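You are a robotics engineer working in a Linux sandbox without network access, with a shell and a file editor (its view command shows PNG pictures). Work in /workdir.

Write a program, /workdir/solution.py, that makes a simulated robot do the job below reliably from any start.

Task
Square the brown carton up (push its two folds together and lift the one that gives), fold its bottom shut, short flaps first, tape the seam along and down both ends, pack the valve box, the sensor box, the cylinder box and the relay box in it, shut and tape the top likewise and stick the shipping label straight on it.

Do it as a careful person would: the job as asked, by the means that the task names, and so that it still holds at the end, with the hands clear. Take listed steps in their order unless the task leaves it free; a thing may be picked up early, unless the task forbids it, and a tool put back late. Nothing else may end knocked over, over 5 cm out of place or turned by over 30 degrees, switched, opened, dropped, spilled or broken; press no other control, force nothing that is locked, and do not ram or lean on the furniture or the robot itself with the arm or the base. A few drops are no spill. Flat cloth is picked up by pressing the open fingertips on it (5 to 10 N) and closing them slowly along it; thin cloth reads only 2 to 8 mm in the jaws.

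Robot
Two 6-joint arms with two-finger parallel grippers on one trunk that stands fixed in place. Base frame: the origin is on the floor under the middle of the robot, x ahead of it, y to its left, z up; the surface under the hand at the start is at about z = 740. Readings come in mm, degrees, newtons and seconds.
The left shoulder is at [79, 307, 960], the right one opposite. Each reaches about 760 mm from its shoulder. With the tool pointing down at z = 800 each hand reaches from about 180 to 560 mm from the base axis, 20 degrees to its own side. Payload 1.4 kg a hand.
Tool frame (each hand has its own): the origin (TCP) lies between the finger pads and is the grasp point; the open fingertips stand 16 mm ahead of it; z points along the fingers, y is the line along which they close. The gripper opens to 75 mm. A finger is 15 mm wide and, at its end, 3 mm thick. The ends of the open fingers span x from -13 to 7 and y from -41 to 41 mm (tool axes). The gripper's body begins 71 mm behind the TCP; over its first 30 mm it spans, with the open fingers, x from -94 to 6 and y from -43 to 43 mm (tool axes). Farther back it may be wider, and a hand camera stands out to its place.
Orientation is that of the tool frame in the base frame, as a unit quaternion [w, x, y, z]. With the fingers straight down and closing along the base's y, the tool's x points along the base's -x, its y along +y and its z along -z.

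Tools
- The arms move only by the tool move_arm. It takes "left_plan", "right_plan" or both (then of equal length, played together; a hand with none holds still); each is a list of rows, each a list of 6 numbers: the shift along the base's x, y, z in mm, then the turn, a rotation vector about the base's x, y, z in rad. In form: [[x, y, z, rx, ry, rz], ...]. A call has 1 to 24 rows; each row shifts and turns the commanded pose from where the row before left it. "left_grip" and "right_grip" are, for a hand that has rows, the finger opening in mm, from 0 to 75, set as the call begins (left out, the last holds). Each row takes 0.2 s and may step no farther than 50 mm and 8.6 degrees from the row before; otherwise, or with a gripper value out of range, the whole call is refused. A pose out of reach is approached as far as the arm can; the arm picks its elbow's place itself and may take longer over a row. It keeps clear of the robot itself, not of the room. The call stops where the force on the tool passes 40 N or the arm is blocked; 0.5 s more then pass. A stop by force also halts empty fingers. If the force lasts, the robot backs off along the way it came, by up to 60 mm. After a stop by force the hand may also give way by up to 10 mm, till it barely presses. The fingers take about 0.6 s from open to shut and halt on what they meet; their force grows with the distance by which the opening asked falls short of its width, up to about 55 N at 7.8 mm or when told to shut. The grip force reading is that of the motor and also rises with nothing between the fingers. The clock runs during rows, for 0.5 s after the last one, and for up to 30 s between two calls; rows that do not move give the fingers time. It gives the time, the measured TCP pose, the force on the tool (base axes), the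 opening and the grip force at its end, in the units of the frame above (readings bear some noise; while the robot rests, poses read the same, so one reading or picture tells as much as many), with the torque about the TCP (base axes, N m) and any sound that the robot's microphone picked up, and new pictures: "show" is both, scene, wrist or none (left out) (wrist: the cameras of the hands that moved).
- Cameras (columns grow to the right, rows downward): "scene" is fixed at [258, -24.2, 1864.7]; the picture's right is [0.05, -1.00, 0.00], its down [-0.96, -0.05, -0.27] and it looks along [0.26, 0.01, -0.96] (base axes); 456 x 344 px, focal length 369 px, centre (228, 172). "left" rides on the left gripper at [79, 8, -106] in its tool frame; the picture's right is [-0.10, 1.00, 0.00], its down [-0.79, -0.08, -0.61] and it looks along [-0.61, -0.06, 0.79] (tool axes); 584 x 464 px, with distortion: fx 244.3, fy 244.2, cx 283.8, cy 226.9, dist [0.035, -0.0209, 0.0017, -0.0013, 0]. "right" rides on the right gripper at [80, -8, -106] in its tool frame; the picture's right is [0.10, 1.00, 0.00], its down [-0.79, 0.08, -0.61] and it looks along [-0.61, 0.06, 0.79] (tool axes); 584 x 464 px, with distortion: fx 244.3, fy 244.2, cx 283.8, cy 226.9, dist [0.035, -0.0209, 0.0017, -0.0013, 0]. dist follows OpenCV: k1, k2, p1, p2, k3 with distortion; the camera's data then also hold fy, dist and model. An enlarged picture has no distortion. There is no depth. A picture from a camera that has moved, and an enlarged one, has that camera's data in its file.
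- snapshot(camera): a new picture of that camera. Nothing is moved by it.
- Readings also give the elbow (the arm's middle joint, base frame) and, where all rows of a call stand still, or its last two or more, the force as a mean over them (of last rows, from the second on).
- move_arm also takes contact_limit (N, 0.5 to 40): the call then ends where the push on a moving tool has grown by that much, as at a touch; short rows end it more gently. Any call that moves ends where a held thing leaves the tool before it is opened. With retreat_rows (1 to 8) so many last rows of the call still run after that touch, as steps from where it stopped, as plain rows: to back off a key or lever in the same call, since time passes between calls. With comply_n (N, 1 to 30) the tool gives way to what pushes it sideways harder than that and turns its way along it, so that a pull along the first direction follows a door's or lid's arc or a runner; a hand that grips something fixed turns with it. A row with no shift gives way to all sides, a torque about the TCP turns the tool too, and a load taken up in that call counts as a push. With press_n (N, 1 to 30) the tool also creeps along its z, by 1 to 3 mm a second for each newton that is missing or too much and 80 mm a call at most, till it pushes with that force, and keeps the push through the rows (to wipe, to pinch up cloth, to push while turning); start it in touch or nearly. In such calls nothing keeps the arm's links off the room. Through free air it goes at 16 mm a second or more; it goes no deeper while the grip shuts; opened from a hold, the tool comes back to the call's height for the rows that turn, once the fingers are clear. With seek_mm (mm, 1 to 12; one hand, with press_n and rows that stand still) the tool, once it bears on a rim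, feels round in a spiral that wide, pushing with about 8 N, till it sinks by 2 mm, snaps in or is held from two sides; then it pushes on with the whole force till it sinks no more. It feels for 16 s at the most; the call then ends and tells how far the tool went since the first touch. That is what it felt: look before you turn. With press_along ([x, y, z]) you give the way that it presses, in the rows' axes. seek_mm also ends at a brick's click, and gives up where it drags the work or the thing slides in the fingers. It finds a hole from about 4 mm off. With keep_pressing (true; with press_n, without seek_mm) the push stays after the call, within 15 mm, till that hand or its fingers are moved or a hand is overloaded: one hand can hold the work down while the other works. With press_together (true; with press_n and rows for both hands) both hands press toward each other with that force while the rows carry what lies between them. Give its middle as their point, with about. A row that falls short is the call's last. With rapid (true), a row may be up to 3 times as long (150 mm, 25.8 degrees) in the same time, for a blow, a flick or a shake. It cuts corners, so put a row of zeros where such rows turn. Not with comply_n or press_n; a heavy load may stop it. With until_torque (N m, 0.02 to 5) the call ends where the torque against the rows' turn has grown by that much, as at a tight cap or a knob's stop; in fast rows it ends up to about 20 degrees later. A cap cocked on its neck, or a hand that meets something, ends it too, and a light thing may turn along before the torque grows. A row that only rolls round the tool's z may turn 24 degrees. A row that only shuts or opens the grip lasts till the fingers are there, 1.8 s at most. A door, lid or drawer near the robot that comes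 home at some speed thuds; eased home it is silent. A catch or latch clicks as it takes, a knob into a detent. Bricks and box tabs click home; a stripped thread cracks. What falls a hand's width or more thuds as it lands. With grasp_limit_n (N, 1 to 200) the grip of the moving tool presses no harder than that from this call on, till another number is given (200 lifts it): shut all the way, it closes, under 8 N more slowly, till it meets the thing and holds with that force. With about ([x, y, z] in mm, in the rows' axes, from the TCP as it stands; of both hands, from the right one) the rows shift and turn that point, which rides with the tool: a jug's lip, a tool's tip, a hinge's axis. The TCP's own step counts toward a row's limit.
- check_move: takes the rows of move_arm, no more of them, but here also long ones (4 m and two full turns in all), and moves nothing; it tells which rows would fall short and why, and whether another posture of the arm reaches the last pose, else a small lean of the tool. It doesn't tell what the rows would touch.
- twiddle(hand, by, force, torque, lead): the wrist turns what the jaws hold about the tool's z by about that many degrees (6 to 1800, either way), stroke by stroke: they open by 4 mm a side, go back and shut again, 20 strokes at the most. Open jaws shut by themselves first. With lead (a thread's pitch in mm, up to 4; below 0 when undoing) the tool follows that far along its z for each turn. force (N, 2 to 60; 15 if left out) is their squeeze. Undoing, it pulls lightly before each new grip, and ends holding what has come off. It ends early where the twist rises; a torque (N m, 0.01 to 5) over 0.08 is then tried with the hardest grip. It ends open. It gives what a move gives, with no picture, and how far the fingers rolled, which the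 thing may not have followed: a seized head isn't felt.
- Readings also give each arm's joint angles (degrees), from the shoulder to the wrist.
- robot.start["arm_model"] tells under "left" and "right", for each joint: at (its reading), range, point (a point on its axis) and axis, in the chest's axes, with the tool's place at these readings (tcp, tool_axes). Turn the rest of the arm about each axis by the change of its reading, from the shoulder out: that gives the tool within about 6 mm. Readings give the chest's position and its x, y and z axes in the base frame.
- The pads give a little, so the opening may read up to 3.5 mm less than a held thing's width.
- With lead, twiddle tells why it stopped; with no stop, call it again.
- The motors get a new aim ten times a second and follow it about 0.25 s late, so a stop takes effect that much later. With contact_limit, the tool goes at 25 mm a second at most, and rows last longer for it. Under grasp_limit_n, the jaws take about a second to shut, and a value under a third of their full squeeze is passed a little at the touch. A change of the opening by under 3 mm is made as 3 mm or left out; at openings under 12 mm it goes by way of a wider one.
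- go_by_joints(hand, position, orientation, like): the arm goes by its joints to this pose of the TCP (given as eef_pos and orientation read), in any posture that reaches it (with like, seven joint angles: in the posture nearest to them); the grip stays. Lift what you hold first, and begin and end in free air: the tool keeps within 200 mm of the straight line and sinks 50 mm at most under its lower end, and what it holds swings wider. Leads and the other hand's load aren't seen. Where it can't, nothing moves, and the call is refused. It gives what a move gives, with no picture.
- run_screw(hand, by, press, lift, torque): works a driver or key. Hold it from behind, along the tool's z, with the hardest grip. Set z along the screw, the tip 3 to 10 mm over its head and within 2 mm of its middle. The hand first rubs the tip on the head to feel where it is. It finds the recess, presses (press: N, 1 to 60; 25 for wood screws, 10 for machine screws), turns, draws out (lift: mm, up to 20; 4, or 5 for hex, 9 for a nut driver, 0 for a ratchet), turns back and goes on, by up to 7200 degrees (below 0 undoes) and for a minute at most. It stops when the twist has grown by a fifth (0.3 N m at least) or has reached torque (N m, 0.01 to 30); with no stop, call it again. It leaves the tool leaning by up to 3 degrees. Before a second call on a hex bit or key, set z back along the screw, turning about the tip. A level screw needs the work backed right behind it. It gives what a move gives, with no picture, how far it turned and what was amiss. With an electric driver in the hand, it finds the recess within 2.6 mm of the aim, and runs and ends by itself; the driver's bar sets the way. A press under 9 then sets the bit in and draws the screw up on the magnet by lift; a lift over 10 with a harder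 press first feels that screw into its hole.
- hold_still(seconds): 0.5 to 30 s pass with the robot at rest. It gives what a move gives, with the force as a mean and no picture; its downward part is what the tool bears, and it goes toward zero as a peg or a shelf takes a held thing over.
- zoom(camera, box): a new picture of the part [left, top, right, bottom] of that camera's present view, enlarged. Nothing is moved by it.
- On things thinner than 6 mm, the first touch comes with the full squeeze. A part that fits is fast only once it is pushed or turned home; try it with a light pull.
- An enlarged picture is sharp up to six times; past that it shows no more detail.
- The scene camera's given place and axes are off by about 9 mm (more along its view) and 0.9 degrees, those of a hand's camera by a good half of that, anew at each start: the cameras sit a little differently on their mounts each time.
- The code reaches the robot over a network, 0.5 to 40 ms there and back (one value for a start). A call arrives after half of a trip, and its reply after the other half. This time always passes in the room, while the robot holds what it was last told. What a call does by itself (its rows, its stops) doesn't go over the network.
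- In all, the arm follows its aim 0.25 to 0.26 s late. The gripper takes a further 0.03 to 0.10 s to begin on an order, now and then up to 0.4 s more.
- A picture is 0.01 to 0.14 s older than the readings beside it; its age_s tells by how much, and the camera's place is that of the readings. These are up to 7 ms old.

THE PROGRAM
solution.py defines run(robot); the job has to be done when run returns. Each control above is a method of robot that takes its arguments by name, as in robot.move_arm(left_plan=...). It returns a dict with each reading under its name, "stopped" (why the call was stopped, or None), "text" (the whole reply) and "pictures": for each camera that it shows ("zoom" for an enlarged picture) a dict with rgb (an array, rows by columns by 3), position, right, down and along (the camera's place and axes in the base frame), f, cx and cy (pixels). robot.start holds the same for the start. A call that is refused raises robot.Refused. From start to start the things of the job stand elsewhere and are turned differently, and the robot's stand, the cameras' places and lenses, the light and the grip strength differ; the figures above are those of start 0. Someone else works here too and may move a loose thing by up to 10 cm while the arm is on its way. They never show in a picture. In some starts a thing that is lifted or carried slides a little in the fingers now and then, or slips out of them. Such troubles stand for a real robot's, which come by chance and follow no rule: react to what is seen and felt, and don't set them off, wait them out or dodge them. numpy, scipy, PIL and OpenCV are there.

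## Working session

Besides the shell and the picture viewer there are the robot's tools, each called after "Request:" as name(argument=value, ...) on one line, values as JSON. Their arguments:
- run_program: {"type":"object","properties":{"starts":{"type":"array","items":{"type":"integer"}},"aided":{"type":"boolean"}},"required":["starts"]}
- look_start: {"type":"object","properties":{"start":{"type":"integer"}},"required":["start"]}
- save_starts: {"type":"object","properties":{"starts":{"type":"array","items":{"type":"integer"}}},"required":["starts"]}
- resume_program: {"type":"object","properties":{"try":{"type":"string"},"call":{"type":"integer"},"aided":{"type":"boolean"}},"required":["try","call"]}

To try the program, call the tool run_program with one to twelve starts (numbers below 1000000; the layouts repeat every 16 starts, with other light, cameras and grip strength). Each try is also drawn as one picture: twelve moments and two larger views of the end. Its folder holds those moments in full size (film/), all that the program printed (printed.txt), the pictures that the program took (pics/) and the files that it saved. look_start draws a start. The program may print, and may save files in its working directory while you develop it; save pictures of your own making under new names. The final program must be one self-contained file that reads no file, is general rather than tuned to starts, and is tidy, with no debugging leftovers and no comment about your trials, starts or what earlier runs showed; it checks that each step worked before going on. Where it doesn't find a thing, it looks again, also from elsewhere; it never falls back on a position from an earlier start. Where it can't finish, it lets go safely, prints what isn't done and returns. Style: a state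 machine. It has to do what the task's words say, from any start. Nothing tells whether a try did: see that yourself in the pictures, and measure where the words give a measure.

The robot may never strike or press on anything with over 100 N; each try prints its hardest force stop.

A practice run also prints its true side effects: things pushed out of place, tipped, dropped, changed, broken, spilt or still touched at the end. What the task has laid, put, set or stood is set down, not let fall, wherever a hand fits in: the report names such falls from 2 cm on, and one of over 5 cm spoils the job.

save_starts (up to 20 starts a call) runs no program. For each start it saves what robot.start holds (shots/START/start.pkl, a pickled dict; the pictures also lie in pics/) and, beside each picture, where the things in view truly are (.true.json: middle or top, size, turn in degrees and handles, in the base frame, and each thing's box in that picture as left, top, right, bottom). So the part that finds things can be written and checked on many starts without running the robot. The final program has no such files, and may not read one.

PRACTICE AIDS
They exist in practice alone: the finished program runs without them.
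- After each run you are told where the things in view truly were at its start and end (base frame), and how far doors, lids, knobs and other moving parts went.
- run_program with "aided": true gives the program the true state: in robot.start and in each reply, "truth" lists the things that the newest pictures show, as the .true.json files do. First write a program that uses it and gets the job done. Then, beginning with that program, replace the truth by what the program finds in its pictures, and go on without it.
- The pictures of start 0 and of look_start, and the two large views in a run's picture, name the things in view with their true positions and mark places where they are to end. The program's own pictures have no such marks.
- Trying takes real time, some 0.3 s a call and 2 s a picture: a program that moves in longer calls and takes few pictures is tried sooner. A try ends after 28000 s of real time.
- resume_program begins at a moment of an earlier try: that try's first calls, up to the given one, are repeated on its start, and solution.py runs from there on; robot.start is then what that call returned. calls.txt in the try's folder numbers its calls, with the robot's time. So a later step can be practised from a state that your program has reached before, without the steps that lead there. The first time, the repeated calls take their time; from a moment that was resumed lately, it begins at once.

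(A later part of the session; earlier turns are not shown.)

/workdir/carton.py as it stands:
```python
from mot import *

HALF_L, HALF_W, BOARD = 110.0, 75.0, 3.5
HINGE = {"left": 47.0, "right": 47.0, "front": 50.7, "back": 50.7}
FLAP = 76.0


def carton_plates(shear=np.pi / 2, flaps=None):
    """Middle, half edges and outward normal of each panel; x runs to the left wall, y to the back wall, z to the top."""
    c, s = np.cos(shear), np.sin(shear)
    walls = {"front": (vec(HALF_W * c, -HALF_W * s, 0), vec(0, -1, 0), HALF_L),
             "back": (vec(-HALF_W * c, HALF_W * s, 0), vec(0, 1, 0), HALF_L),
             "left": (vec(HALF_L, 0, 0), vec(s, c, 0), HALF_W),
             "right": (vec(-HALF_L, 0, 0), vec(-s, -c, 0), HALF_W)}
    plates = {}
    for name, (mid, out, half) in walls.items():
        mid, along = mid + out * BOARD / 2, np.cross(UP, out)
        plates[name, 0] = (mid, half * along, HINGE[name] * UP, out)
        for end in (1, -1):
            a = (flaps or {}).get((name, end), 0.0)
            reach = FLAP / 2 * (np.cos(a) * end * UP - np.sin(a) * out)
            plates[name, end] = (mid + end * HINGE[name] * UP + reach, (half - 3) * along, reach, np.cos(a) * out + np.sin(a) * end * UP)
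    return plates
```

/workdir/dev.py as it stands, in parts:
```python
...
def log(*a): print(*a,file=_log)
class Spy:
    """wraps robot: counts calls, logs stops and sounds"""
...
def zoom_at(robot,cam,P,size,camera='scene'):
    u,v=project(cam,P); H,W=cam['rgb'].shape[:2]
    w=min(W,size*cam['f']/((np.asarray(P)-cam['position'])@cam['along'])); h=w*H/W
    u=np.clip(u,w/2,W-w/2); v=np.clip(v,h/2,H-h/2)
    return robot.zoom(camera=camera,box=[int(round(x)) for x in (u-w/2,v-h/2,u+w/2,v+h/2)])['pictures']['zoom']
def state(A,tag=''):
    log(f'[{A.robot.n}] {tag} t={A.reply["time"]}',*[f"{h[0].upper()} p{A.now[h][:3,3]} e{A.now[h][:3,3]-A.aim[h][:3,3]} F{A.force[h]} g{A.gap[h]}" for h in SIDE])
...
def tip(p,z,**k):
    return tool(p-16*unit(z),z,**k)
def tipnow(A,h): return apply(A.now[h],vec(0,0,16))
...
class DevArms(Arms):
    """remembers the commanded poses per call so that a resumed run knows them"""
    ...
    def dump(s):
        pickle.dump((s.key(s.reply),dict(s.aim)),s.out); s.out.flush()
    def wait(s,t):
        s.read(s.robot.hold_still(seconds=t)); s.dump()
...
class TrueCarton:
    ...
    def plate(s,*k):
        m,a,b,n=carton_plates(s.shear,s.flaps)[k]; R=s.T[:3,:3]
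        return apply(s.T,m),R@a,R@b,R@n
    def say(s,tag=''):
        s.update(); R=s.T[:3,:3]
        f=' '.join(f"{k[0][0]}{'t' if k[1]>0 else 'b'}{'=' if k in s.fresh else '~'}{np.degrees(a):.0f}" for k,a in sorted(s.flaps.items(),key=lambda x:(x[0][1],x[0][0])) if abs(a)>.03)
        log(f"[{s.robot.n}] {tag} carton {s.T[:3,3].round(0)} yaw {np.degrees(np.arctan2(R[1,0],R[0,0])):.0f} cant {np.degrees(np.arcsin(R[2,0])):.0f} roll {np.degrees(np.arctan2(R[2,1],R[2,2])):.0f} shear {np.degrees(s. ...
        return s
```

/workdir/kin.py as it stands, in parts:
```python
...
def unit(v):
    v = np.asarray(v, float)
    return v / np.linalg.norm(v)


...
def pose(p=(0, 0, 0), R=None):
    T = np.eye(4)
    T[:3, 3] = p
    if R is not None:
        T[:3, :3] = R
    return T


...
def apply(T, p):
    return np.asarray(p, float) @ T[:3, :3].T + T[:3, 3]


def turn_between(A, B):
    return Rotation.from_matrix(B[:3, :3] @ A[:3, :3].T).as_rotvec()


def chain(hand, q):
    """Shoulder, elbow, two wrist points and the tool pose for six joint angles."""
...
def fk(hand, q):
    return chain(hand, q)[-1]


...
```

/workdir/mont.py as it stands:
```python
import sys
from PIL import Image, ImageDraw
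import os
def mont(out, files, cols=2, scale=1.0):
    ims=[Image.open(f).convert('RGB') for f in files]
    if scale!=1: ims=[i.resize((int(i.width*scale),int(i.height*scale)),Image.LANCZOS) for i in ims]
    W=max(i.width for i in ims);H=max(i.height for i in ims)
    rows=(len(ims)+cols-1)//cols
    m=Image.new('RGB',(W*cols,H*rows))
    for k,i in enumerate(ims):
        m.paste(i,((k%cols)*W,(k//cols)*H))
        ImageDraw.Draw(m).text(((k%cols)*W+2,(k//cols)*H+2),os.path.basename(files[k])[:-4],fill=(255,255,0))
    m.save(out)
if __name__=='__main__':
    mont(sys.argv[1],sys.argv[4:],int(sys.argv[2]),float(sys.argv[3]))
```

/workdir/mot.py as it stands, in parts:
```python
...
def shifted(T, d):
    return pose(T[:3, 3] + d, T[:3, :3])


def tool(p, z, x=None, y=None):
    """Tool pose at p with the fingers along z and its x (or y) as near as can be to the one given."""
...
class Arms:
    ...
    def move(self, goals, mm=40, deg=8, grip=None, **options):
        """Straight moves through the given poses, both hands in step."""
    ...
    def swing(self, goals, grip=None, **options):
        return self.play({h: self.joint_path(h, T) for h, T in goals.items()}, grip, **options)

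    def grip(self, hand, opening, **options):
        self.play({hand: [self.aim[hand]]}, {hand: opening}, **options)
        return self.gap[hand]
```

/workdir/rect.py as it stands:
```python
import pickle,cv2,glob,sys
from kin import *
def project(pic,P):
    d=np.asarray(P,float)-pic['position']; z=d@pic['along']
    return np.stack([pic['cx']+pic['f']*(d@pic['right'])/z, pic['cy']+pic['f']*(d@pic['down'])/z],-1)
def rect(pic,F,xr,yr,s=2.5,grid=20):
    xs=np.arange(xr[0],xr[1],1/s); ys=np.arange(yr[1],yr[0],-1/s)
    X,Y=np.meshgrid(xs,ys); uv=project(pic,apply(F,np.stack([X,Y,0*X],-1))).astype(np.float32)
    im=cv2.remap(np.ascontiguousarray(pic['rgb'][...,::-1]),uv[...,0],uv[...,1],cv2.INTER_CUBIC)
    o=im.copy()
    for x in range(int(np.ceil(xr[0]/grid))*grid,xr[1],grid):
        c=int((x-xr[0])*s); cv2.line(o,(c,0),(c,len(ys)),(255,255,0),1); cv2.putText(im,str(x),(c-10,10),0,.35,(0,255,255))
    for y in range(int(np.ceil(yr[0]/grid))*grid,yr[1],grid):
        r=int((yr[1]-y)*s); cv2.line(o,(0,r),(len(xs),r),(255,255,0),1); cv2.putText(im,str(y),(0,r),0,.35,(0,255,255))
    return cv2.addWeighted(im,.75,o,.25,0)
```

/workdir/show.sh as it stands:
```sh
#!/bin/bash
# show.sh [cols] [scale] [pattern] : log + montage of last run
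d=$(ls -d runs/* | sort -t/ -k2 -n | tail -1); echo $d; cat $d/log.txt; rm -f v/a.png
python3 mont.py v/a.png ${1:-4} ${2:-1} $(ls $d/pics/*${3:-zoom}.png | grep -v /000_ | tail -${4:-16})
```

Request:
resume_program(try="025_start5", call=48, aided=true)

```text
start 5: the program ran to its end; ended at 93 s after 18 calls; force stops 0; side effects: pk carton back bottom is still touched; pk carton right bottom is still touched; picture: runs/026_start5/film.png
truly, at the start (base frame, mm): brown carton middle [420.0, -105.0, 742.0], turned -90.0 degrees; valve box middle [462.0, 112.0, 758.0], turned 30.0 degrees; brown carton inside top [375.0, -105.0, 818.0], turned -90.0 degrees; sensor box middle [295.0, 196.0, 754.0], turned 174.0 degrees; cylinder box middle [303.0, 260.0, 756.0], turned 0.0 degrees; relay box middle [389.0, 335.0, 757.0], turned -121.0 degrees; shipping label middle [565.0, 110.0, 815.0], turned -90.0 degrees; brown carton left bottom flap middle [335.0, -70.0, 748.0], turned to 0.0 degrees (shut 90.0, open 0.0); brown carton front bottom flap middle [331.0, -105.0, 742.0], turned to 0.0 degrees (shut 90.0, open 0.0); brown carton left wall middle [420.0, -70.0, 748.0], turned to 2.0 degrees (shut 90.0, open 0.0); brown carton back bottom flap middle [331.0, -255.0, 751.0], turned to 0.0 degrees (shut 90.0, open 0.0); brown carton left top flap middle [505.0, -70.0, 748.0], turned to 0.0 degrees (shut 90.0, open 0.0); brown carton front top flap middle [509.0, -105.0, 742.0], turned to 0.0 degrees (shut 90.0, open 0.0); brown carton back wall middle [420.0, -255.0, 751.0], turned to 178.0 degrees (shut 90.0, open 0.0); label feeder middle [596.0, 110.0, 777.0], turned -90.0 degrees; brown carton back top flap middle [509.0, -255.0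, 751.0], turned to 0.0 degrees (shut 90.0, open 0.0)
truly, at the end (base frame, mm): brown carton middle [262.0, -68.0, 867.0], turned -81.0 degrees; valve box middle [462.0, 112.0, 758.0], turned 30.0 degrees; brown carton inside top [338.0, -56.0, 911.0], turned -81.0 degrees; sensor box middle [295.0, 196.0, 754.0], turned 174.0 degrees; cylinder box middle [303.0, 260.0, 756.0], turned 0.0 degrees; relay box middle [389.0, 335.0, 757.0], turned -121.0 degrees; shipping label middle [565.0, 110.0, 815.0], turned -90.0 degrees; brown carton back bottom flap middle [417.0, -57.0, 955.0], turned to -1.3 degrees (shut 90.0, open 0.0); brown carton right bottom flap middle [356.0, -175.0, 952.0], turned to -3.2 degrees (shut 90.0, open 0.0); brown carton front bottom flap middle [262.0, -68.0, 956.0], turned to -1.3 degrees (shut 90.0, open 0.0); brown carton back wall middle [416.0, -58.0, 866.0], turned to 95.0 degrees (shut 90.0, open 0.0); brown carton right wall middle [356.0, -173.0, 867.0], turned to 85.0 degrees (shut 90.0, open 0.0); brown carton left bottom flap middle [323.0, 49.0, 952.0], turned to -1.4 degrees (shut 90.0, open 0.0); brown carton right top flap middle [355.0, -173.0, 782.0], turned to 0.8 degrees (shut 90.0, open 0.0); brown carton back top flap middle [415.0, -58.0, 778.0], turned to -0.1 degrees (shut 90.0, open 0.0); brown carton front top flap middle [263.0, -67.0, 778.0], turned to 1.4 degrees (shut 90.0, open 0.0)
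truly, parts that move: brown carton left bottom flap turns from 90 (shut) to 0 (open) degrees: 0 at the start, -2.2 to 0.1 on the way, -1.4 at the end; brown carton front bottom flap turns from 90 (shut) to 0 (open) degrees: 0 at the start, -2.3 to 3.8 on the way, -1.3 at the end; brown carton left wall turns from 90 (shut) to 0 (open) degrees: 2 at the start, 2 to 106.6 on the way, 106.6 at the end; brown carton back bottom flap turns from 90 (shut) to 0 (open) degrees: 0 at the start, -3.9 to 0.9 on the way, -1.3 at the end; brown carton left top flap turns from 90 (shut) to 0 (open) degrees: 0 at the start, -2.4 to 0 on the way, -2.4 at the end; brown carton front top flap turns from 90 (shut) to 0 (open) degrees: 0 at the start, 0 to 4.3 on the way, 1.4 at the end; brown carton back wall turns from 90 (shut) to 0 (open) degrees: 178 at the start, 73.4 to 178 on the way, 95 at the end; brown carton back top flap turns from 90 (shut) to 0 (open) degrees: 0 at the start, -0.4 to 0 on the way, -0.1 at the end
```

```bash
cd /workdir && ./show.sh 3 1.2 zoom 6
```

```text
runs/026_start5
resumed 0.7000000000001307 /workdir/runs/025_start5/aims.pkl
[1]  carton [ 390. -111.  867.] yaw 97 cant 0 roll 180 shear 23 
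[2]  carton [ 340. -125.  869.] yaw 98 cant 0 roll 173 shear 21 bb=-4 fb=4 lb=-2 lt=-2
[3] to 90 carton [ 361. -127.  868.] yaw 99 cant 0 roll 178 shear 86 ft=4 lt~-2
       right dq [-0.34, 0.14, -0.41, -0.5, -0.51, -2.55] tau [-0.52, -0.07, 0.14, 0.18, 0.19, -0.26]
[4] back 65 carton [ 358. -135.  868.] yaw 98 cant -1 roll -180 shear 71 fb=-2 ft=3 lt~-2
[6] open carton [ 361. -118.  867.] yaw 98 cant -1 roll -180 shear 58 lt~-2
[8] to 110 carton [ 352. -116.  866.] yaw 99 cant -0 roll 180 shear 103 lt~-2
       right dq [-0.59, 1.48, -1.65, 0.75, -0.94, -2.49] tau [-1.35, -2.27, -3.04, -1.68, 0.35, -0.66]
[9] back 85 carton [ 355. -120.  867.] yaw 99 cant -0 roll 180 shear 86 lt~-2
[11] open carton [358. -94. 867.] yaw 98 cant -0 roll -180 shear 66 lt~-2
   [13] move_arm: left hand out of reach, approached as far as the arm can: row 8 (row 8: the arm would meet the other arm; short by 7.0 mm and 0.0 degrees)
[13] to 130 carton [346. -90. 867.] yaw 99 cant -0 roll -180 shear 107 fb=-2 lt~-2
       right dq [-3.93, 5.58, -7.76, 4.55, -1.82, -5.85] tau [-1.35, -1.83, -3.0, -2.01, 0.33, -0.7]
   [15] move_arm: left hand out of reach, approached as far as the arm can: row 1 (row 1: the arm would meet the other arm; short by 23.0 mm and 1.0 degrees)
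[15] back 105 carton [346. -90. 867.] yaw 99 cant -0 roll -180 shear 107 fb=-2 lt~-2
[17] open carton [339. -63. 867.] yaw 99 cant -0 roll -180 shear 85 rb=-3 lt~-2
```

```bash
cd /workdir
cat > solution.py <<'E'
import sys; sys.path.insert(0,'/workdir')
from dev import *
def run(robot):
    robot=Spy(robot); A=DevArms(robot); cam=robot.snapshot(camera='scene')['pictures']['scene']
    C=TrueCarton(robot).say()
    def shot(): zoom_at(robot,cam,vec(420,-80,880),520)
    pl,pr=tipnow(A,'left'),tipnow(A,'right'); log(pl,pr,A.now['right'][:3,2])
    L=lambda p,t: tip(p,vec(.3,-np.sin(np.radians(t)),-np.cos(np.radians(t))),y=vec(0,1,0))
    R=lambda p,t: tip(p,vec(.3,np.sin(np.radians(t)),-np.cos(np.radians(t))),y=vec(0,1,0))
    hinge=vec(pr[0],pr[1],743); r=pr[2]-743
    def go(d,tl,dy=0):
        a=np.radians(d)
        A.move({'left':L(pl+vec(0,-dy,0),tl),'right':R(hinge+r*vec(0,-np.cos(a),np.sin(a))+vec(0,6-dy,0),50)},mm=10,deg=4); C.say(f'{d}')
    go(90,50,20)
    for d in (100,110,120,128): go(d,55,30)
    shot()
    go(105,55,30); go(75,55,30); A.wait(2); C.say('free')
    A.move({'left':shifted(A.aim['left'],vec(0,20,20)),'right':shifted(A.aim['right'],vec(0,-50,60))})
    A.move({'left':shifted(A.aim['left'],vec(-60,40,150))}); C.say(); shot()
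E
```

```text
(no output)
```

Request:
resume_program(try="010_start5", call=18, aided=true)

```text
start 5: the program ran to its end; ended at 39 s after 13 calls; force stops 2, the hardest at 40 N; side effects: none; picture: runs/027_start5/film.png
truly, at the start (base frame, mm): brown carton middle [420.0, -105.0, 742.0], turned -90.0 degrees; valve box middle [462.0, 112.0, 758.0], turned 30.0 degrees; brown carton inside top [375.0, -105.0, 818.0], turned -90.0 degrees; sensor box middle [295.0, 196.0, 754.0], turned 174.0 degrees; cylinder box middle [303.0, 260.0, 756.0], turned 0.0 degrees; relay box middle [389.0, 335.0, 757.0], turned -121.0 degrees; shipping label middle [565.0, 110.0, 815.0], turned -90.0 degrees; brown carton left bottom flap middle [335.0, -70.0, 748.0], turned to 0.0 degrees (shut 90.0, open 0.0); brown carton front bottom flap middle [331.0, -105.0, 742.0], turned to 0.0 degrees (shut 90.0, open 0.0); brown carton left wall middle [420.0, -70.0, 748.0], turned to 2.0 degrees (shut 90.0, open 0.0); brown carton back bottom flap middle [331.0, -255.0, 751.0], turned to 0.0 degrees (shut 90.0, open 0.0); brown carton left top flap middle [505.0, -70.0, 748.0], turned to 0.0 degrees (shut 90.0, open 0.0); brown carton front top flap middle [509.0, -105.0, 742.0], turned to 0.0 degrees (shut 90.0, open 0.0); brown carton back wall middle [420.0, -255.0, 751.0], turned to 178.0 degrees (shut 90.0, open 0.0); label feeder middle [596.0, 110.0, 777.0], turned -90.0 degrees; brown carton back top flap middle [509.0, -255.0, 751.0], turned to 0.0 degrees (shut 90.0, open 0.0)
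truly, at the end (base frame, mm): brown carton middle [421.0, -130.0, 742.0], turned -90.0 degrees; valve box middle [468.0, 103.0, 758.0], turned 42.0 degrees; sensor box middle [295.0, 196.0, 754.0], turned 174.0 degrees; cylinder box middle [303.0, 260.0, 756.0], turned 0.0 degrees; shipping label middle [565.0, 110.0, 815.0], turned -90.0 degrees; brown carton left bottom flap middle [336.0, -41.0, 816.0], turned to 0.0 degrees (shut 90.0, open 0.0); brown carton right wall middle [421.0, -265.0, 815.0], turned to 72.2 degrees (shut 90.0, open 0.0); brown carton left wall middle [421.0, -41.0, 816.0], turned to 72.2 degrees (shut 90.0, open 0.0); brown carton back wall middle [421.0, -176.0, 888.0], turned to 107.8 degrees (shut 90.0, open 0.0); brown carton right bottom flap middle [336.0, -265.0, 814.0], turned to -0.0 degrees (shut 90.0, open 0.0); brown carton right top flap middle [506.0, -265.0, 814.0], turned to -0.0 degrees (shut 90.0, open 0.0); brown carton back bottom flap middle [332.0, -176.0, 888.0], turned to 0.0 degrees (shut 90.0, open 0.0); brown carton back top flap middle [510.0, -176.0, 888.0], turned to 0.0 degrees (shut 90.0, open 0.0); brown carton left top flap middle [506.0, -42.0, 815.0], turned to 1.3 degrees (shut 90.0, open 0.0); red tape gun middle [469.0, -496.0, 769.0], turned 10.0 degrees; brown carton front bottom flap middle [332.0, -130.0, 742.0], turned to 0.1 degrees (shut 90.0, open 0.0)
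truly, parts that move: brown carton left bottom flap turns from 90 (shut) to 0 (open) degrees: 0 at the start, 0 to 0 on the way, 0 at the end; brown carton front bottom flap turns from 90 (shut) to 0 (open) degrees: 0 at the start, 0 to 0.1 on the way, 0.1 at the end; brown carton left wall turns from 90 (shut) to 0 (open) degrees: 2 at the start, 2 to 132.6 on the way, 72.2 at the end; brown carton back bottom flap turns from 90 (shut) to 0 (open) degrees: 0 at the start, 0 to 0 on the way, 0 at the end; brown carton left top flap turns from 90 (shut) to 0 (open) degrees: 0 at the start, 0 to 1.8 on the way, 1.3 at the end; brown carton front top flap turns from 90 (shut) to 0 (open) degrees: 0 at the start, 0 to 0.2 on the way, 0.1 at the end; brown carton back wall turns from 90 (shut) to 0 (open) degrees: 178 at the start, 47.4 to 178 on the way, 107.8 at the end; brown carton back top flap turns from 90 (shut) to 0 (open) degrees: 0 at the start, 0 to 0 on the way, 0 at the end
```

```bash
cd /workdir && ./show.sh 3 1.2 zoom 6
```

```text
runs/027_start5
[1]  carton [422. -92. 820.] yaw 92 cant 1 roll 90 shear 90 lt=2
[424.8  22.2 743. ] [ 420.2 -204.3  891.6] [ 0.2  0.9 -0.3]
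[2] 90 carton [422. -95. 820.] yaw 91 cant 1 roll 90 shear 87 
   [3] move_arm: stopped in row 2 (left hand): the force on the tool passed its limit at 40 N (the readings are from after the stop); the commanded pose is now the measured one
[3] 100 carton [422. -94. 820.] yaw 91 cant 1 roll 90 shear 89 
   [4] move_arm: stopped in row 4 (left hand): the force on the tool passed its limit at 40 N (the readings are from after the stop); the commanded pose is now the measured one
[4] 110 carton [424. -87. 821.] yaw 91 cant 1 roll 90 shear 95 
[5] 120 carton [428. -74. 817.] yaw 90 cant 2 roll 90 shear 112 
[6] 128 carton [427. -82. 815.] yaw 89 cant 6 roll 90 shear 133 
[8] 105 carton [ 421. -101.  813.] yaw 90 cant -0 roll 90 shear 113 
[9] 75 carton [ 421. -140.  818.] yaw 90 cant 0 roll 90 shear 82 
[10] free carton [ 421. -140.  818.] yaw 90 cant -0 roll 90 shear 82 
[12]  carton [ 421. -153.  815.] yaw 90 cant 0 roll 90 shear 72 
```

View /workdir/v/a.png

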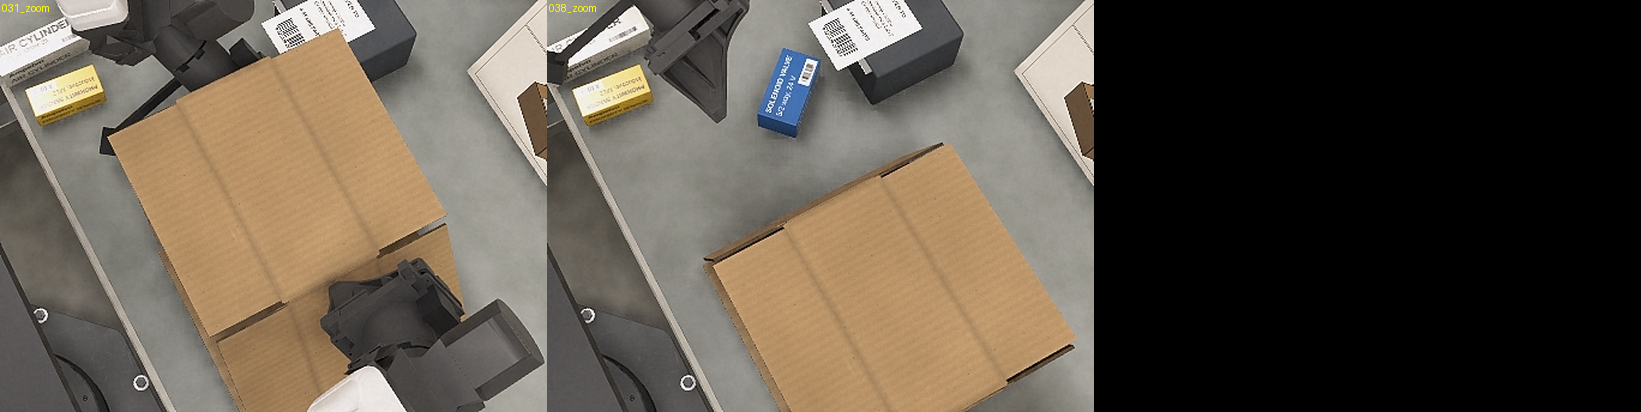

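```bash
cd /workdir && cat > solution.py <<'E'
import sys; sys.path.insert(0,'/workdir')
from dev import *
rad=np.radians
def run(robot):
    robot=Spy(robot); A=DevArms(robot); cam=robot.snapshot(camera='scene')['pictures']['scene']
    C=TrueCarton(robot).say()
    def shot(): zoom_at(robot,cam,vec(410,-80,900),480)
    m,a,b,n=C.plate('back',-1); e=-unit(b); l=C.T[:3,0]
    z=np.cos(rad(38))*e-np.sin(rad(38))*l
    T=tool(m+b+14*e+15*l,z,x=l)
    pre=shifted(T,-50*e)
    A.swing({'left':shifted(pre,vec(0,40,40)),'right':tool(vec(380,-420,1000),vec(.5,0,-1),x=vec(-1,0,0))},grip={'left':50})
    A.move({'left':[pre,T]},mm=15); C.say('in'); state(A)
    A.grip('left',0); C.say('pinched')
    rel=inv(C.T)@T; C0=C.T
    goal=vec(410,-80); yaw0=np.arctan2(C0[1,0],C0[0,0])
    def at(t,up):
        r=np.pi/2*(1+t)
        p=vec(*(C0[:2,3]+t*(goal-C0[:2,3])),740+up+76*np.sin(r)-127*np.cos(r))
        return pose(p,rz(yaw0+t*(rad(120)-yaw0))@rx(r))@rel
    A.move({'left':[at(t,12) for t in np.linspace(0.1,1,10)]},mm=20,deg=5); C.say('up'); state(A)
    A.move({'left':at(1,-5)},mm=8); C.say('down'); state(A)
    A.grip('left',30); C.say('open')
    A.move({'left':A.aim['left']@pose(vec(0,0,-70))},mm=15); C.say('free'); shot()
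    # short flaps
    c=C.T[:3,3].copy(); d=unit(C.T[:3,0]*vec(1,1,0)); n=np.cross(UP,d); top=c[2]+47
    def L(s,h,t=45): return tip(vec(*c[:2],top+h)+s*d,-np.sin(rad(t))*d-np.cos(rad(t))*UP,x=d)
    def R(s,h,t=45): return tip(vec(*c[:2],top+h)-s*d,np.sin(rad(t))*d-np.cos(rad(t))*UP-.5*n,x=n)
    A.swing({'left':L(150,110),'right':R(150,110)},grip={'left':0,'right':0})
    A.move({'left':L(135,55),'right':R(135,55)},mm=15); C.say('ready')
    for f in (0,15,30,45,60,75,90,110):
        f=rad(f)
        s,h=112-55*np.sin(f)+5*np.cos(f),55*np.cos(f)+5*np.sin(f)
        A.move({'left':L(s,h,45-f*8),'right':R(s,h,45-f*8)},mm=8); C.say(f'{np.degrees(f):.0f}')
    shot(); state(A)
    A.move({'left':[L(70,60),L(150,110)],'right':[R(70,60),R(150,110)]},mm=12); A.wait(2); C.say('released'); shot()
E
```

```text
(no output)
```

Request:
resume_program(try="027_start5", call=30, aided=true)

```text
start 5: the program ran to its end; ended at 71 s after 23 calls; force stops 2, the hardest at 40 N; side effects: none; picture: runs/028_start5/film.png
truly, at the start (base frame, mm): brown carton middle [420.0, -105.0, 742.0], turned -90.0 degrees; valve box middle [462.0, 112.0, 758.0], turned 30.0 degrees; brown carton inside top [375.0, -105.0, 818.0], turned -90.0 degrees; sensor box middle [295.0, 196.0, 754.0], turned 174.0 degrees; cylinder box middle [303.0, 260.0, 756.0], turned 0.0 degrees; relay box middle [389.0, 335.0, 757.0], turned -121.0 degrees; shipping label middle [565.0, 110.0, 815.0], turned -90.0 degrees; brown carton left bottom flap middle [335.0, -70.0, 748.0], turned to 0.0 degrees (shut 90.0, open 0.0); brown carton front bottom flap middle [331.0, -105.0, 742.0], turned to 0.0 degrees (shut 90.0, open 0.0); brown carton left wall middle [420.0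, -70.0, 748.0], turned to 2.0 degrees (shut 90.0, open 0.0); brown carton back bottom flap middle [331.0, -255.0, 751.0], turned to 0.0 degrees (shut 90.0, open 0.0); brown carton left top flap middle [505.0, -70.0, 748.0], turned to 0.0 degrees (shut 90.0, open 0.0); brown carton front top flap middle [509.0, -105.0, 742.0], turned to 0.0 degrees (shut 90.0, open 0.0); brown carton back wall middle [420.0, -255.0, 751.0], turned to 178.0 degrees (shut 90.0, open 0.0); label feeder middle [596.0, 110.0, 777.0], turned -90.0 degrees; brown carton back top flap middle [509.0, -255.0, 751.0], turned to 0.0 degrees (shut 90.0, open 0.0)
truly, at the end (base frame, mm): brown carton middle [414.0, -103.0, 742.0], turned -86.0 degrees; valve box middle [468.0, 103.0, 758.0], turned 42.0 degrees; brown carton inside top [370.0, -107.0, 818.0], turned -86.0 degrees; sensor box middle [295.0, 196.0, 754.0], turned 174.0 degrees; cylinder box middle [303.0, 260.0, 756.0], turned 0.0 degrees; relay box middle [389.0, 335.0, 757.0], turned -121.0 degrees; shipping label middle [565.0, 110.0, 815.0], turned -90.0 degrees; brown carton left wall middle [410.0, -46.0, 797.0], turned to 44.2 degrees (shut 90.0, open 0.0); brown carton back wall middle [422.0, -210.0, 850.0], turned to 135.8 degrees (shut 90.0, open 0.0); brown carton back bottom flap middle [334.0, -217.0, 850.0], turned to 0.0 degrees (shut 90.0, open 0.0); brown carton left top flap middle [495.0, -40.0, 797.0], turned to 1.3 degrees (shut 90.0, open 0.0); brown carton right wall middle [427.0, -268.0, 795.0], turned to 44.2 degrees (shut 90.0, open 0.0); brown carton left bottom flap middle [325.0, -52.0, 797.0], turned to 0.0 degrees (shut 90.0, open 0.0); brown carton back top flap middle [511.0, -204.0, 850.0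], turned to 0.0 degrees (shut 90.0, open 0.0); brown carton right bottom flap middle [342.0, -274.0, 795.0], turned to -0.0 degrees (shut 90.0, open 0.0); brown carton right top flap middle [512.0, -261.0, 795.0], turned to -0.0 degrees (shut 90.0, open 0.0)
truly, parts that move: brown carton left bottom flap turns from 90 (shut) to 0 (open) degrees: 0 at the start, 0 to 0 on the way, 0 at the end; brown carton front bottom flap turns from 90 (shut) to 0 (open) degrees: 0 at the start, 0 to 0.1 on the way, 0.1 at the end; brown carton left wall turns from 90 (shut) to 0 (open) degrees: 2 at the start, 2 to 132.6 on the way, 44.2 at the end; brown carton back bottom flap turns from 90 (shut) to 0 (open) degrees: 0 at the start, 0 to 0 on the way, 0 at the end; brown carton left top flap turns from 90 (shut) to 0 (open) degrees: 0 at the start, 0 to 1.8 on the way, 1.3 at the end; brown carton front top flap turns from 90 (shut) to 0 (open) degrees: 0 at the start, 0 to 0.1 on the way, 0.1 at the end; brown carton back wall turns from 90 (shut) to 0 (open) degrees: 178 at the start, 47.4 to 178 on the way, 135.8 at the end; brown carton back top flap turns from 90 (shut) to 0 (open) degrees: 0 at the start, 0 to 0 on the way, 0 at the end
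```

```bash
cd /workdir && ./show.sh 3 1.2 zoom 6
```

```text
runs/028_start5
resumed 0.3999999999998991 /workdir/runs/027_start5/aims.pkl
[1]  carton [ 421. -153.  815.] yaw 90 cant 0 roll 90 shear 72 
   [3] move_arm: left hand out of reach, approached as far as the arm can: row 2 (row 2: the arm would meet the robot's body; short by 4.0 mm and 0.0 degrees)
[3] in carton [ 418. -174.  806.] yaw 93 cant 0 roll 90 shear 57 
[3]  t=44.9 L p[ 259.9 -139.3  911.2] e[0. 0. 0.] F[-0.3  4.2  2.9] g49.6 R p[ 381.5 -419.4  998. ] e[ 1.5  0.6 -2. ] F[ 1.1 -1.3  0.6] g0.0
[4] pinched carton [ 418. -174.  806.] yaw 93 cant 0 roll 90 shear 57 
[5] up carton [ 418. -174.  806.] yaw 93 cant 0 roll 90 shear 57 
[5]  t=50.7 L p[472.3 -25.7 991.1] e[ 0.  -1.9  3.3] F[ 0.2 -0.9  1.2] g0.0 R p[ 381.5 -419.2  998. ] e[ 1.5  0.8 -2. ] F[ 0.9 -2.   0.5] g0.0
[6] down carton [ 418. -174.  806.] yaw 93 cant 0 roll 90 shear 57 
[6]  t=51.8 L p[470.8 -24.1 974.2] e[-1.5 -0.3  3.4] F[ 0.4 -0.7  4. ] g0.0 R p[ 381.4 -419.2  998. ] e[ 1.4  0.8 -2. ] F[ 2.5 -1.5  0.6] g0.0
[7] open carton [ 418. -174.  806.] yaw 93 cant 0 roll 90 shear 57 
[8] free carton [ 418. -174.  806.] yaw 93 cant 0 roll 90 shear 57 
[11] ready carton [ 418. -174.  806.] yaw 93 cant 0 roll 90 shear 57 
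[12] 0 carton [ 418. -174.  806.] yaw 93 cant 0 roll 90 shear 57 
[13] 15 carton [ 418. -174.  806.] yaw 93 cant 0 roll 90 shear 57 
[14] 30 carton [ 418. -174.  806.] yaw 93 cant 0 roll 90 shear 57 
[15] 45 carton [ 418. -174.  806.] yaw 93 cant 0 roll 90 shear 57 
[16] 60 carton [ 418. -174.  806.] yaw 93 cant 0 roll 90 shear 57 
[17] 75 carton [ 419. -171.  805.] yaw 93 cant 0 roll 90 shear 55 
[18] 90 carton [ 420. -167.  800.] yaw 93 cant -0 roll 90 shear 49 
[19] 110 carton [ 420. -162.  791.] yaw 94 cant 0 roll 90 shear 39 
[20]  t=65.2 L p[ 415.7 -110.   861.6] e[ 0.8 -2.9  8.5] F[-9.4  8.5 -1. ] g0.0 R p[ 417.5 -239.7  858.9] e[ 3.7 -0.2  7.3] F[-0.8 -0.7  2.6] g0.0
[22] released carton [ 418. -157.  796.] yaw 94 cant -0 roll 90 shear 44 
```

View /workdir/v/a.png

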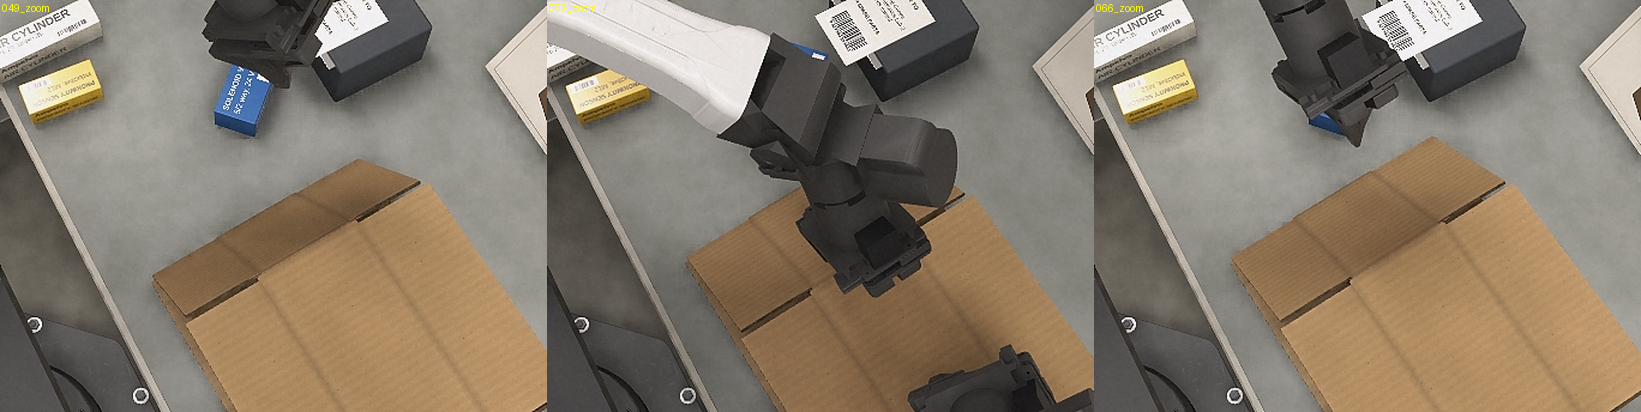

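```bash
cd /workdir && cat > solution.py <<'E'
import sys; sys.path.insert(0,'/workdir')
from dev import *
import re
rad=np.radians
def run(robot):
    raw=robot; robot=Spy(robot); A=DevArms(robot); cam=robot.start['pictures']['scene']
    out=[]
    A.swing({'right':tool(vec(250,-650,1000),vec(.3,-.5,-1),x=vec(-1,1,0))})
    P=vec(400,-130,1100); v=unit(cam['position']-P)
    z=unit(vec(.6,-.8,0)); z=unit(z-v*(z@v))
    for x,g in ((-v,0),(-v,75),(np.cross(v,z),0)):
        A.swing({'left':tool(P,z,x=x)},grip={'left':g}); A.wait(1)
        out.append((zoom_at(robot,cam,apply(A.now['left'],vec(-20,0,-120)),460),A.q['left'],A.gap['left']))
    pickle.dump(out,open('pics.pkl','wb'))
    A.swing({'left':tool(vec(400,100,1050),vec(1,-.5,-.6),x=-UP)})
    def probe(h,Ts):
        rows=[]; last=A.aim[h]
        for T in Ts:
            rows.append([float(v) for v in (*(T[:3,3]-last[:3,3]),*turn_between(last,T))]); last=T
        return raw.check_move(**{h+'_plan':rows})['text']
    res=[]
    for z0,dn,roll,y in [(z0,dn,roll,y) for z0 in (790,850,900,940) for dn in (0,20) for roll in (0,1,-1) for y in (-100,)]:
        zz=rz(rad(-30))@ry(rad(dn))[:,0]; x=-UP if roll==0 else vec(0,roll,0)
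        Ts=[tool(vec(400-10*i,y,z0),zz,x=x) for i in range(22)]
        t=probe('left',Ts); res.append((Ts,t)); log(z0,dn,roll,t[:150] if len(res)>1 else t)
    pickle.dump(res,open('probe.pkl','wb'))
E
```

```text
(no output)
```

Request:
run_program(starts=[5], aided=true)

```text
start 5: the program ran to its end; ended at 19 s after 35 calls; force stops 0; side effects: none; picture: runs/029_start5/film.png
truly, at the start (base frame, mm): brown carton middle [420.0, -105.0, 742.0], turned -90.0 degrees; valve box middle [462.0, 112.0, 758.0], turned 30.0 degrees; brown carton inside top [375.0, -105.0, 818.0], turned -90.0 degrees; sensor box middle [295.0, 196.0, 754.0], turned 174.0 degrees; cylinder box middle [303.0, 260.0, 756.0], turned 0.0 degrees; relay box middle [389.0, 335.0, 757.0], turned -121.0 degrees; shipping label middle [565.0, 110.0, 815.0], turned -90.0 degrees; brown carton left bottom flap middle [335.0, -70.0, 748.0], turned to 0.0 degrees (shut 90.0, open 0.0); brown carton front bottom flap middle [331.0, -105.0, 742.0], turned to 0.0 degrees (shut 90.0, open 0.0); brown carton left wall middle [420.0, -70.0, 748.0], turned to 2.0 degrees (shut 90.0, open 0.0); brown carton back bottom flap middle [331.0, -255.0, 751.0], turned to 0.0 degrees (shut 90.0, open 0.0); brown carton left top flap middle [505.0, -70.0, 748.0], turned to 0.0 degrees (shut 90.0, open 0.0); brown carton front top flap middle [509.0, -105.0, 742.0], turned to 0.0 degrees (shut 90.0, open 0.0); brown carton back wall middle [420.0, -255.0, 751.0], turned to 178.0 degrees (shut 90.0, open 0.0); label feeder middle [596.0, 110.0, 777.0], turned -90.0 degrees; brown carton back top flap middle [509.0, -255.0, 751.0], turned to 0.0 degrees (shut 90.0, open 0.0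)
truly, at the end (base frame, mm): brown carton middle [420.0, -105.0, 742.0], turned -90.0 degrees; valve box middle [462.0, 112.0, 758.0], turned 30.0 degrees; brown carton inside top [375.0, -105.0, 818.0], turned -90.0 degrees; sensor box middle [295.0, 196.0, 754.0], turned 174.0 degrees; cylinder box middle [303.0, 260.0, 756.0], turned 0.0 degrees; relay box middle [389.0, 335.0, 757.0], turned -121.0 degrees; shipping label middle [565.0, 110.0, 815.0], turned -90.0 degrees; label feeder middle [596.0, 110.0, 777.0], turned -90.0 degrees; brown carton left wall middle [420.0, -70.0, 748.0], turned to 2.0 degrees (shut 90.0, open 0.0); brown carton left bottom flap middle [335.0, -70.0, 748.0], turned to 0.0 degrees (shut 90.0, open 0.0); brown carton left top flap middle [505.0, -70.0, 748.0], turned to 0.0 degrees (shut 90.0, open 0.0); red tape gun middle [469.0, -496.0, 769.0], turned 10.0 degrees; brown carton front bottom flap middle [331.0, -105.0, 742.0], turned to 0.0 degrees (shut 90.0, open 0.0); brown carton front top flap middle [509.0, -105.0, 742.0], turned to 0.0 degrees (shut 90.0, open 0.0)
truly, parts that move: brown carton left bottom flap turns from 90 (shut) to 0 (open) degrees: 0 at the start, 0 to 0 on the way, 0 at the end; brown carton front bottom flap turns from 90 (shut) to 0 (open) degrees: 0 at the start, 0 to 0 on the way, 0 at the end; brown carton left wall turns from 90 (shut) to 0 (open) degrees: 2 at the start, 2 to 2 on the way, 2 at the end; brown carton back bottom flap turns from 90 (shut) to 0 (open) degrees: 0 at the start, 0 to 0 on the way, 0 at the end; brown carton left top flap turns from 90 (shut) to 0 (open) degrees: 0 at the start, 0 to 0 on the way, 0 at the end; brown carton front top flap turns from 90 (shut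) to 0 (open) degrees: 0 at the start, 0 to 0 on the way, 0 at the end; brown carton back wall turns from 90 (shut) to 0 (open) degrees: 178 at the start, 178 to 178 on the way, 178 at the end; brown carton back top flap turns from 90 (shut) to 0 (open) degrees: 0 at the start, 0 to 0 on the way, 0 at the end
```

```bash
cd /workdir && d=$(ls -d runs/* | tail -1); cut -c1-420 $d/log.txt | cut -c1-200; cat > t.py <<E
from rect import *
o=pickle.load(open('$d/pics.pkl','rb')); ims=[]
for k,(pic,q,g) in enumerate(o):
    T=fk('left',q)
    F=T@pose((-44,0,0),np.array([[0,0,-1],[0,1,0],[1,0,0.]])) if k<2 else T@pose((0,0,0),np.array([[0,-1,0],[0,0,-1],[1,0,0.]]))
    ims.append(rect(pic,F,(-300,40),(-130,150),s=1.8))
cv2.imwrite('v/a.png',np.hstack(ims))
E
python3 t.py
```

```text
790 0 0 left hand would fall short: row 1, 2, 3, 4, 5, 6, 7, 8, 9, 10, 11, 12, 13, 14, 15, 16, 17, 18, 19, 20, 21, 22 (row 1: joint 4 at its end (1 is at the shoulder); short by 29.0 mm and 3.0 degree
790 0 1 left hand would fall short: row 1, 2, 3, 4, 5, 6, 7, 8, 9, 10, 11, 12, 13, 14, 15, 16, 17, 18, 19, 20, 21, 22 (row 1: the arm would meet the robot's b
790 0 -1 left hand would fall short: row 1, 2, 3, 4, 5, 6, 7, 8, 9, 10, 11, 12, 13, 14, 15, 16, 17, 18, 19, 20, 21, 22 (row 1: joint 4 at its end (1 is at the 
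790 20 0 left hand would fall short: row 13, 14, 15, 16, 17, 18, 19, 20, 21, 22 (row 13: the arm would meet the robot's body; short by 7.0 mm and 0.0 degrees; 
790 20 1 left hand would fall short: row 3, 4, 5, 6, 7, 8, 9, 10, 11, 12, 13, 14, 15, 16, 17, 18, 19, 20, 21, 22 (row 3: the arm would meet the robot's body; s
790 20 -1 left hand would fall short: row 5, 6, 7, 8, 9, 10, 11, 12, 13, 14, 15, 16, 17, 18, 19, 20, 21, 22 (row 5: the arm would meet the robot's body; short b
850 0 0 left hand would fall short: row 5, 6, 7, 8, 9, 10, 11, 12, 13, 14, 15, 16, 17, 18, 19, 20, 21, 22 (row 5: the arm would meet the robot's body; short b
850 0 1 left hand would fall short: row 1, 2, 3, 4, 5, 6, 7, 8, 9, 10, 11, 12, 13, 14, 15, 16, 17, 18, 19, 20, 21, 22 (row 1: the arm would meet the robot's b
850 0 -1 left hand would fall short: row 1, 2, 3, 4, 5, 6, 7, 8, 9, 10, 11, 12, 13, 14, 15, 16, 17, 18, 19, 20, 21, 22 (row 1: joint 4 at its end (1 is at the 
850 20 0 left hand would fall short: row 12, 13, 14, 15, 16, 17, 18, 19, 20, 21, 22 (row 12: the arm would meet the robot's body; short by 12.0 mm and 0.0 degr
850 20 1 left hand would fall short: row 13, 14, 15, 16, 17, 18, 19, 20, 21, 22 (row 13: the arm would meet the robot's body; short by 5.0 mm and 0.0 degrees; 
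850 20 -1 left hand would fall short: row 16, 17, 18, 19, 20, 21, 22 (row 16: joint 6 at its end (1 is at the shoulder); short by 13.0 mm and 1.0 degrees; no cl
900 0 0 left hand would fall short: row 13, 14, 15, 16, 17, 18, 19, 20, 21, 22 (row 13: the arm would meet the robot's body; short by 4.0 mm and 0.0 degrees; 
900 0 1 left hand would fall short: row 4, 5, 6, 7, 8, 9, 10, 11, 12, 13, 14, 15, 16, 17, 18, 19, 20, 21, 22 (row 4: the arm would meet the robot's body; shor
900 0 -1 left hand would fall short: row 3, 4, 5, 6, 7, 8, 9, 10, 11, 12, 13, 14, 15, 16, 17, 18, 19, 20, 21, 22 (row 3: joint 4 at its end (1 is at the should
900 20 0 left hand would fall short: row 12, 13, 14, 15, 16, 17, 18, 19, 20, 21, 22 (row 12: the arm would meet the robot's body; short by 9.0 mm and 0.0 degre
900 20 1 every row is in reach
900 20 -1 left hand would fall short: row 16, 17, 18, 19, 20, 21, 22 (row 16: joint 6 at its end (1 is at the shoulder); short by 13.0 mm and 1.0 degrees; no cl
940 0 0 left hand would fall short: row 13, 14, 15, 16, 17, 18, 19, 20, 21, 22 (row 13: the arm would meet the robot's body; short by 4.0 mm and 0.0 degrees; 
940 0 1 every row is in reach
940 0 -1 left hand would fall short: row 18, 19 (row 18: joint 4 at its end (1 is at the shoulder); short by 10.0 mm and 1.0 degrees; no clear posture reaches 
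940 20 0 every row is in reach
940 20 1 every row is in reach
940 20 -1 left hand would fall short: row 16, 17, 18, 19, 20, 21, 22 (row 16: joint 6 at its end (1 is at the shoulder); short by 13.0 mm and 1.0 degrees; no cl
```

View /workdir/v/a.png

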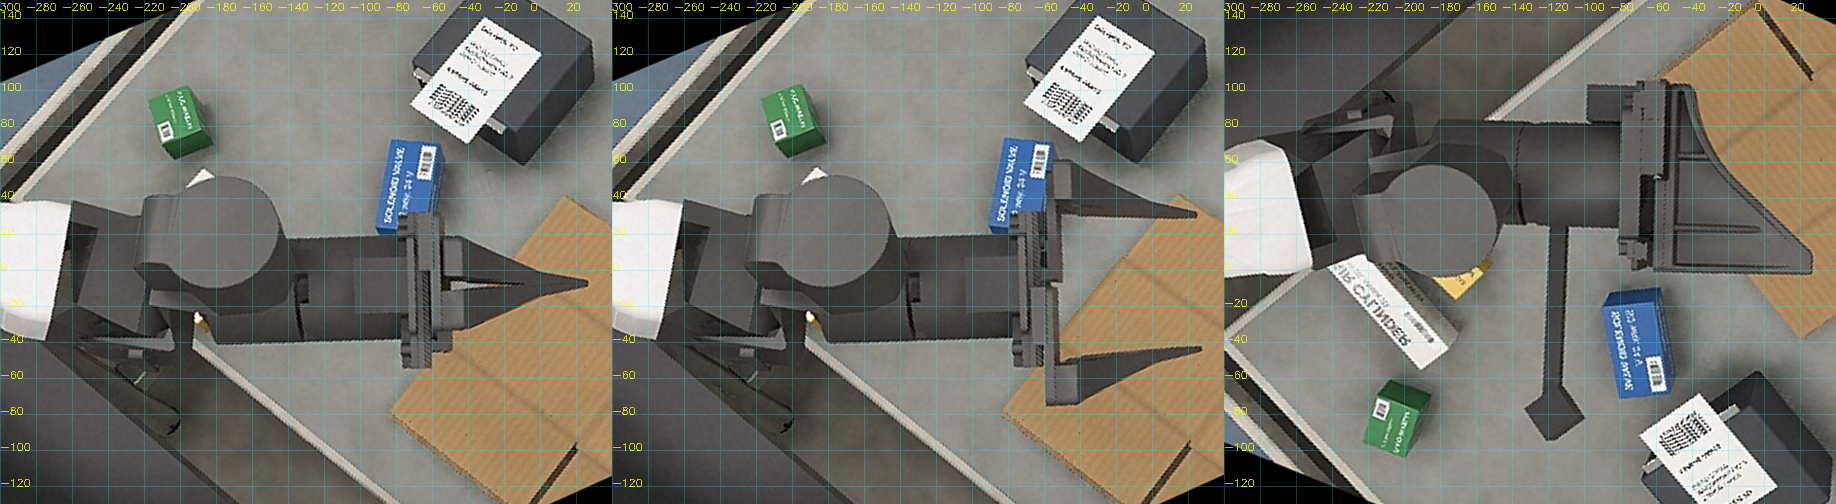

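```bash
cd /workdir && cat > shape.py <<'E'
from carton import *

FINGER = np.array([[1, 2, 12, 4], [-8, 2, 12, 4], [-2, 3, -5, 7], [-20, 3, -5, 7], [-5, 7, -26, 10], [-38, 7, -28, 10],
                   [-10, 13, -52, 15], [-45, 13, -52, 15], [-80, 13, -57, 14]], float)
PALM = np.array([[x, y, -75, 15] for x in (-8, -44, -80) for y in (-29, 29)]
                + [[-80, 0, -92, 17], [-44, 0, -100, 30], [-44, 0, -133, 30], [-44, 0, -166, 33],
                   [12, 0, -124, 8], [32, 0, -124, 8], [54, 0, -124, 8], [88, 0, -124, 21]], float)


def spheres(hand, q, gap=0.0):
    """The arm as rows of x, y, z, radius; the two fingers come first."""
    shoulder, elbow, wrist, cross, T = chain(hand, q)
    finger = FINGER + vec(0, gap / 2, 0, 0)
    balls = np.vstack([finger, finger * vec(1, -1, 1, 1), PALM])
    balls[:, :3] = apply(T, balls[:, :3])
    motor = np.cross(cross - wrist, rz(-SIDE[hand] * q[0])[:, 1]) / WRIST
    arm = [[*(cross + 68 * motor), 38], [*wrist, 38], [*elbow, 48]]
    arm += [[*(wrist + t * (elbow - wrist)), 32 + 14 * t] for t in (0.2, 0.4, 0.6, 0.8)]
    return np.vstack([balls, arm])


def box_gaps(balls, T, half):
    """Distance of each ball from a box with that pose and those half sizes."""
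    d = np.abs((balls[:, :3] - T[:3, 3]) @ T[:3, :3]) - half
    return np.linalg.norm(np.maximum(d, 0), axis=1) + np.minimum(d.max(1), 0) - balls[:, 3]


def ball_gap(a, b):
    return (np.linalg.norm(a[:, None, :3] - b[None, :, :3], axis=2) - a[:, None, 3] - b[None, :, 3]).min()
E
cat > t.py <<'E'
from shape import *
import pickle,re
np.set_printoptions(precision=0,suppress=True)
R=pickle.load(open('runs/029_start5/probe.pkl','rb'))
for xb,zt in ((150,890),(160,893),(135,893)):
  out=[]
  for Ts,t in R:
    m=re.search(r"\(row (\d+): the arm would meet the robot's body; short by ([\d.]+)",t)
    if m: T=shifted(Ts[int(m[1])-1],vec(float(m[2]),0,0)); tag=''
    elif 'every' in t: T=Ts[-1]; tag='ok'
    else: continue
    b=spheres('left',ik('left',T)[0]); g=box_gaps(b,pose((0,0,zt-200)),vec(xb,450,200)); k=g.argmin()
    out.append(f'{tag}{g[k]:.0f}')
    if xb==150: print(tag,k,b[k])
  print(xb,zt,*out)
E
python3 t.py
```

```text
 37 [238.  47. 933.  40.]
 27 [165. -30. 888.  33.]
 33 [203.   0. 885.  38.]
 33 [211.  74. 867.  38.]
 33 [193.  49. 894.  38.]
 35 [219.  24. 898.  35.]
 31 [175. -27. 810.  21.]
 26 [158. -76. 903.  30.]
 31 [177. -38. 812.  21.]
 33 [185.  13. 900.  38.]
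 31 [172. -27. 860.  21.]
ok 18 [114. -72. 900.  15.]
 31 [177. -38. 852.  21.]
ok 18 [121. -69. 911.  15.]
ok 31 [ 63. -27. 900.  21.]
ok 18 [114. -72. 940.  15.]
150 890 57 -18 15 23 6 35 4 -14 6 -2 1 ok-5 6 ok6 ok-11 ok35
160 893 47 -28 5 13 -5 25 -6 -20 -4 -12 -9 ok-8 -4 ok3 ok-14 ok32
135 893 70 -8 30 38 20 50 19 -11 13 12 16 ok-8 21 ok3 ok-14 ok32
```

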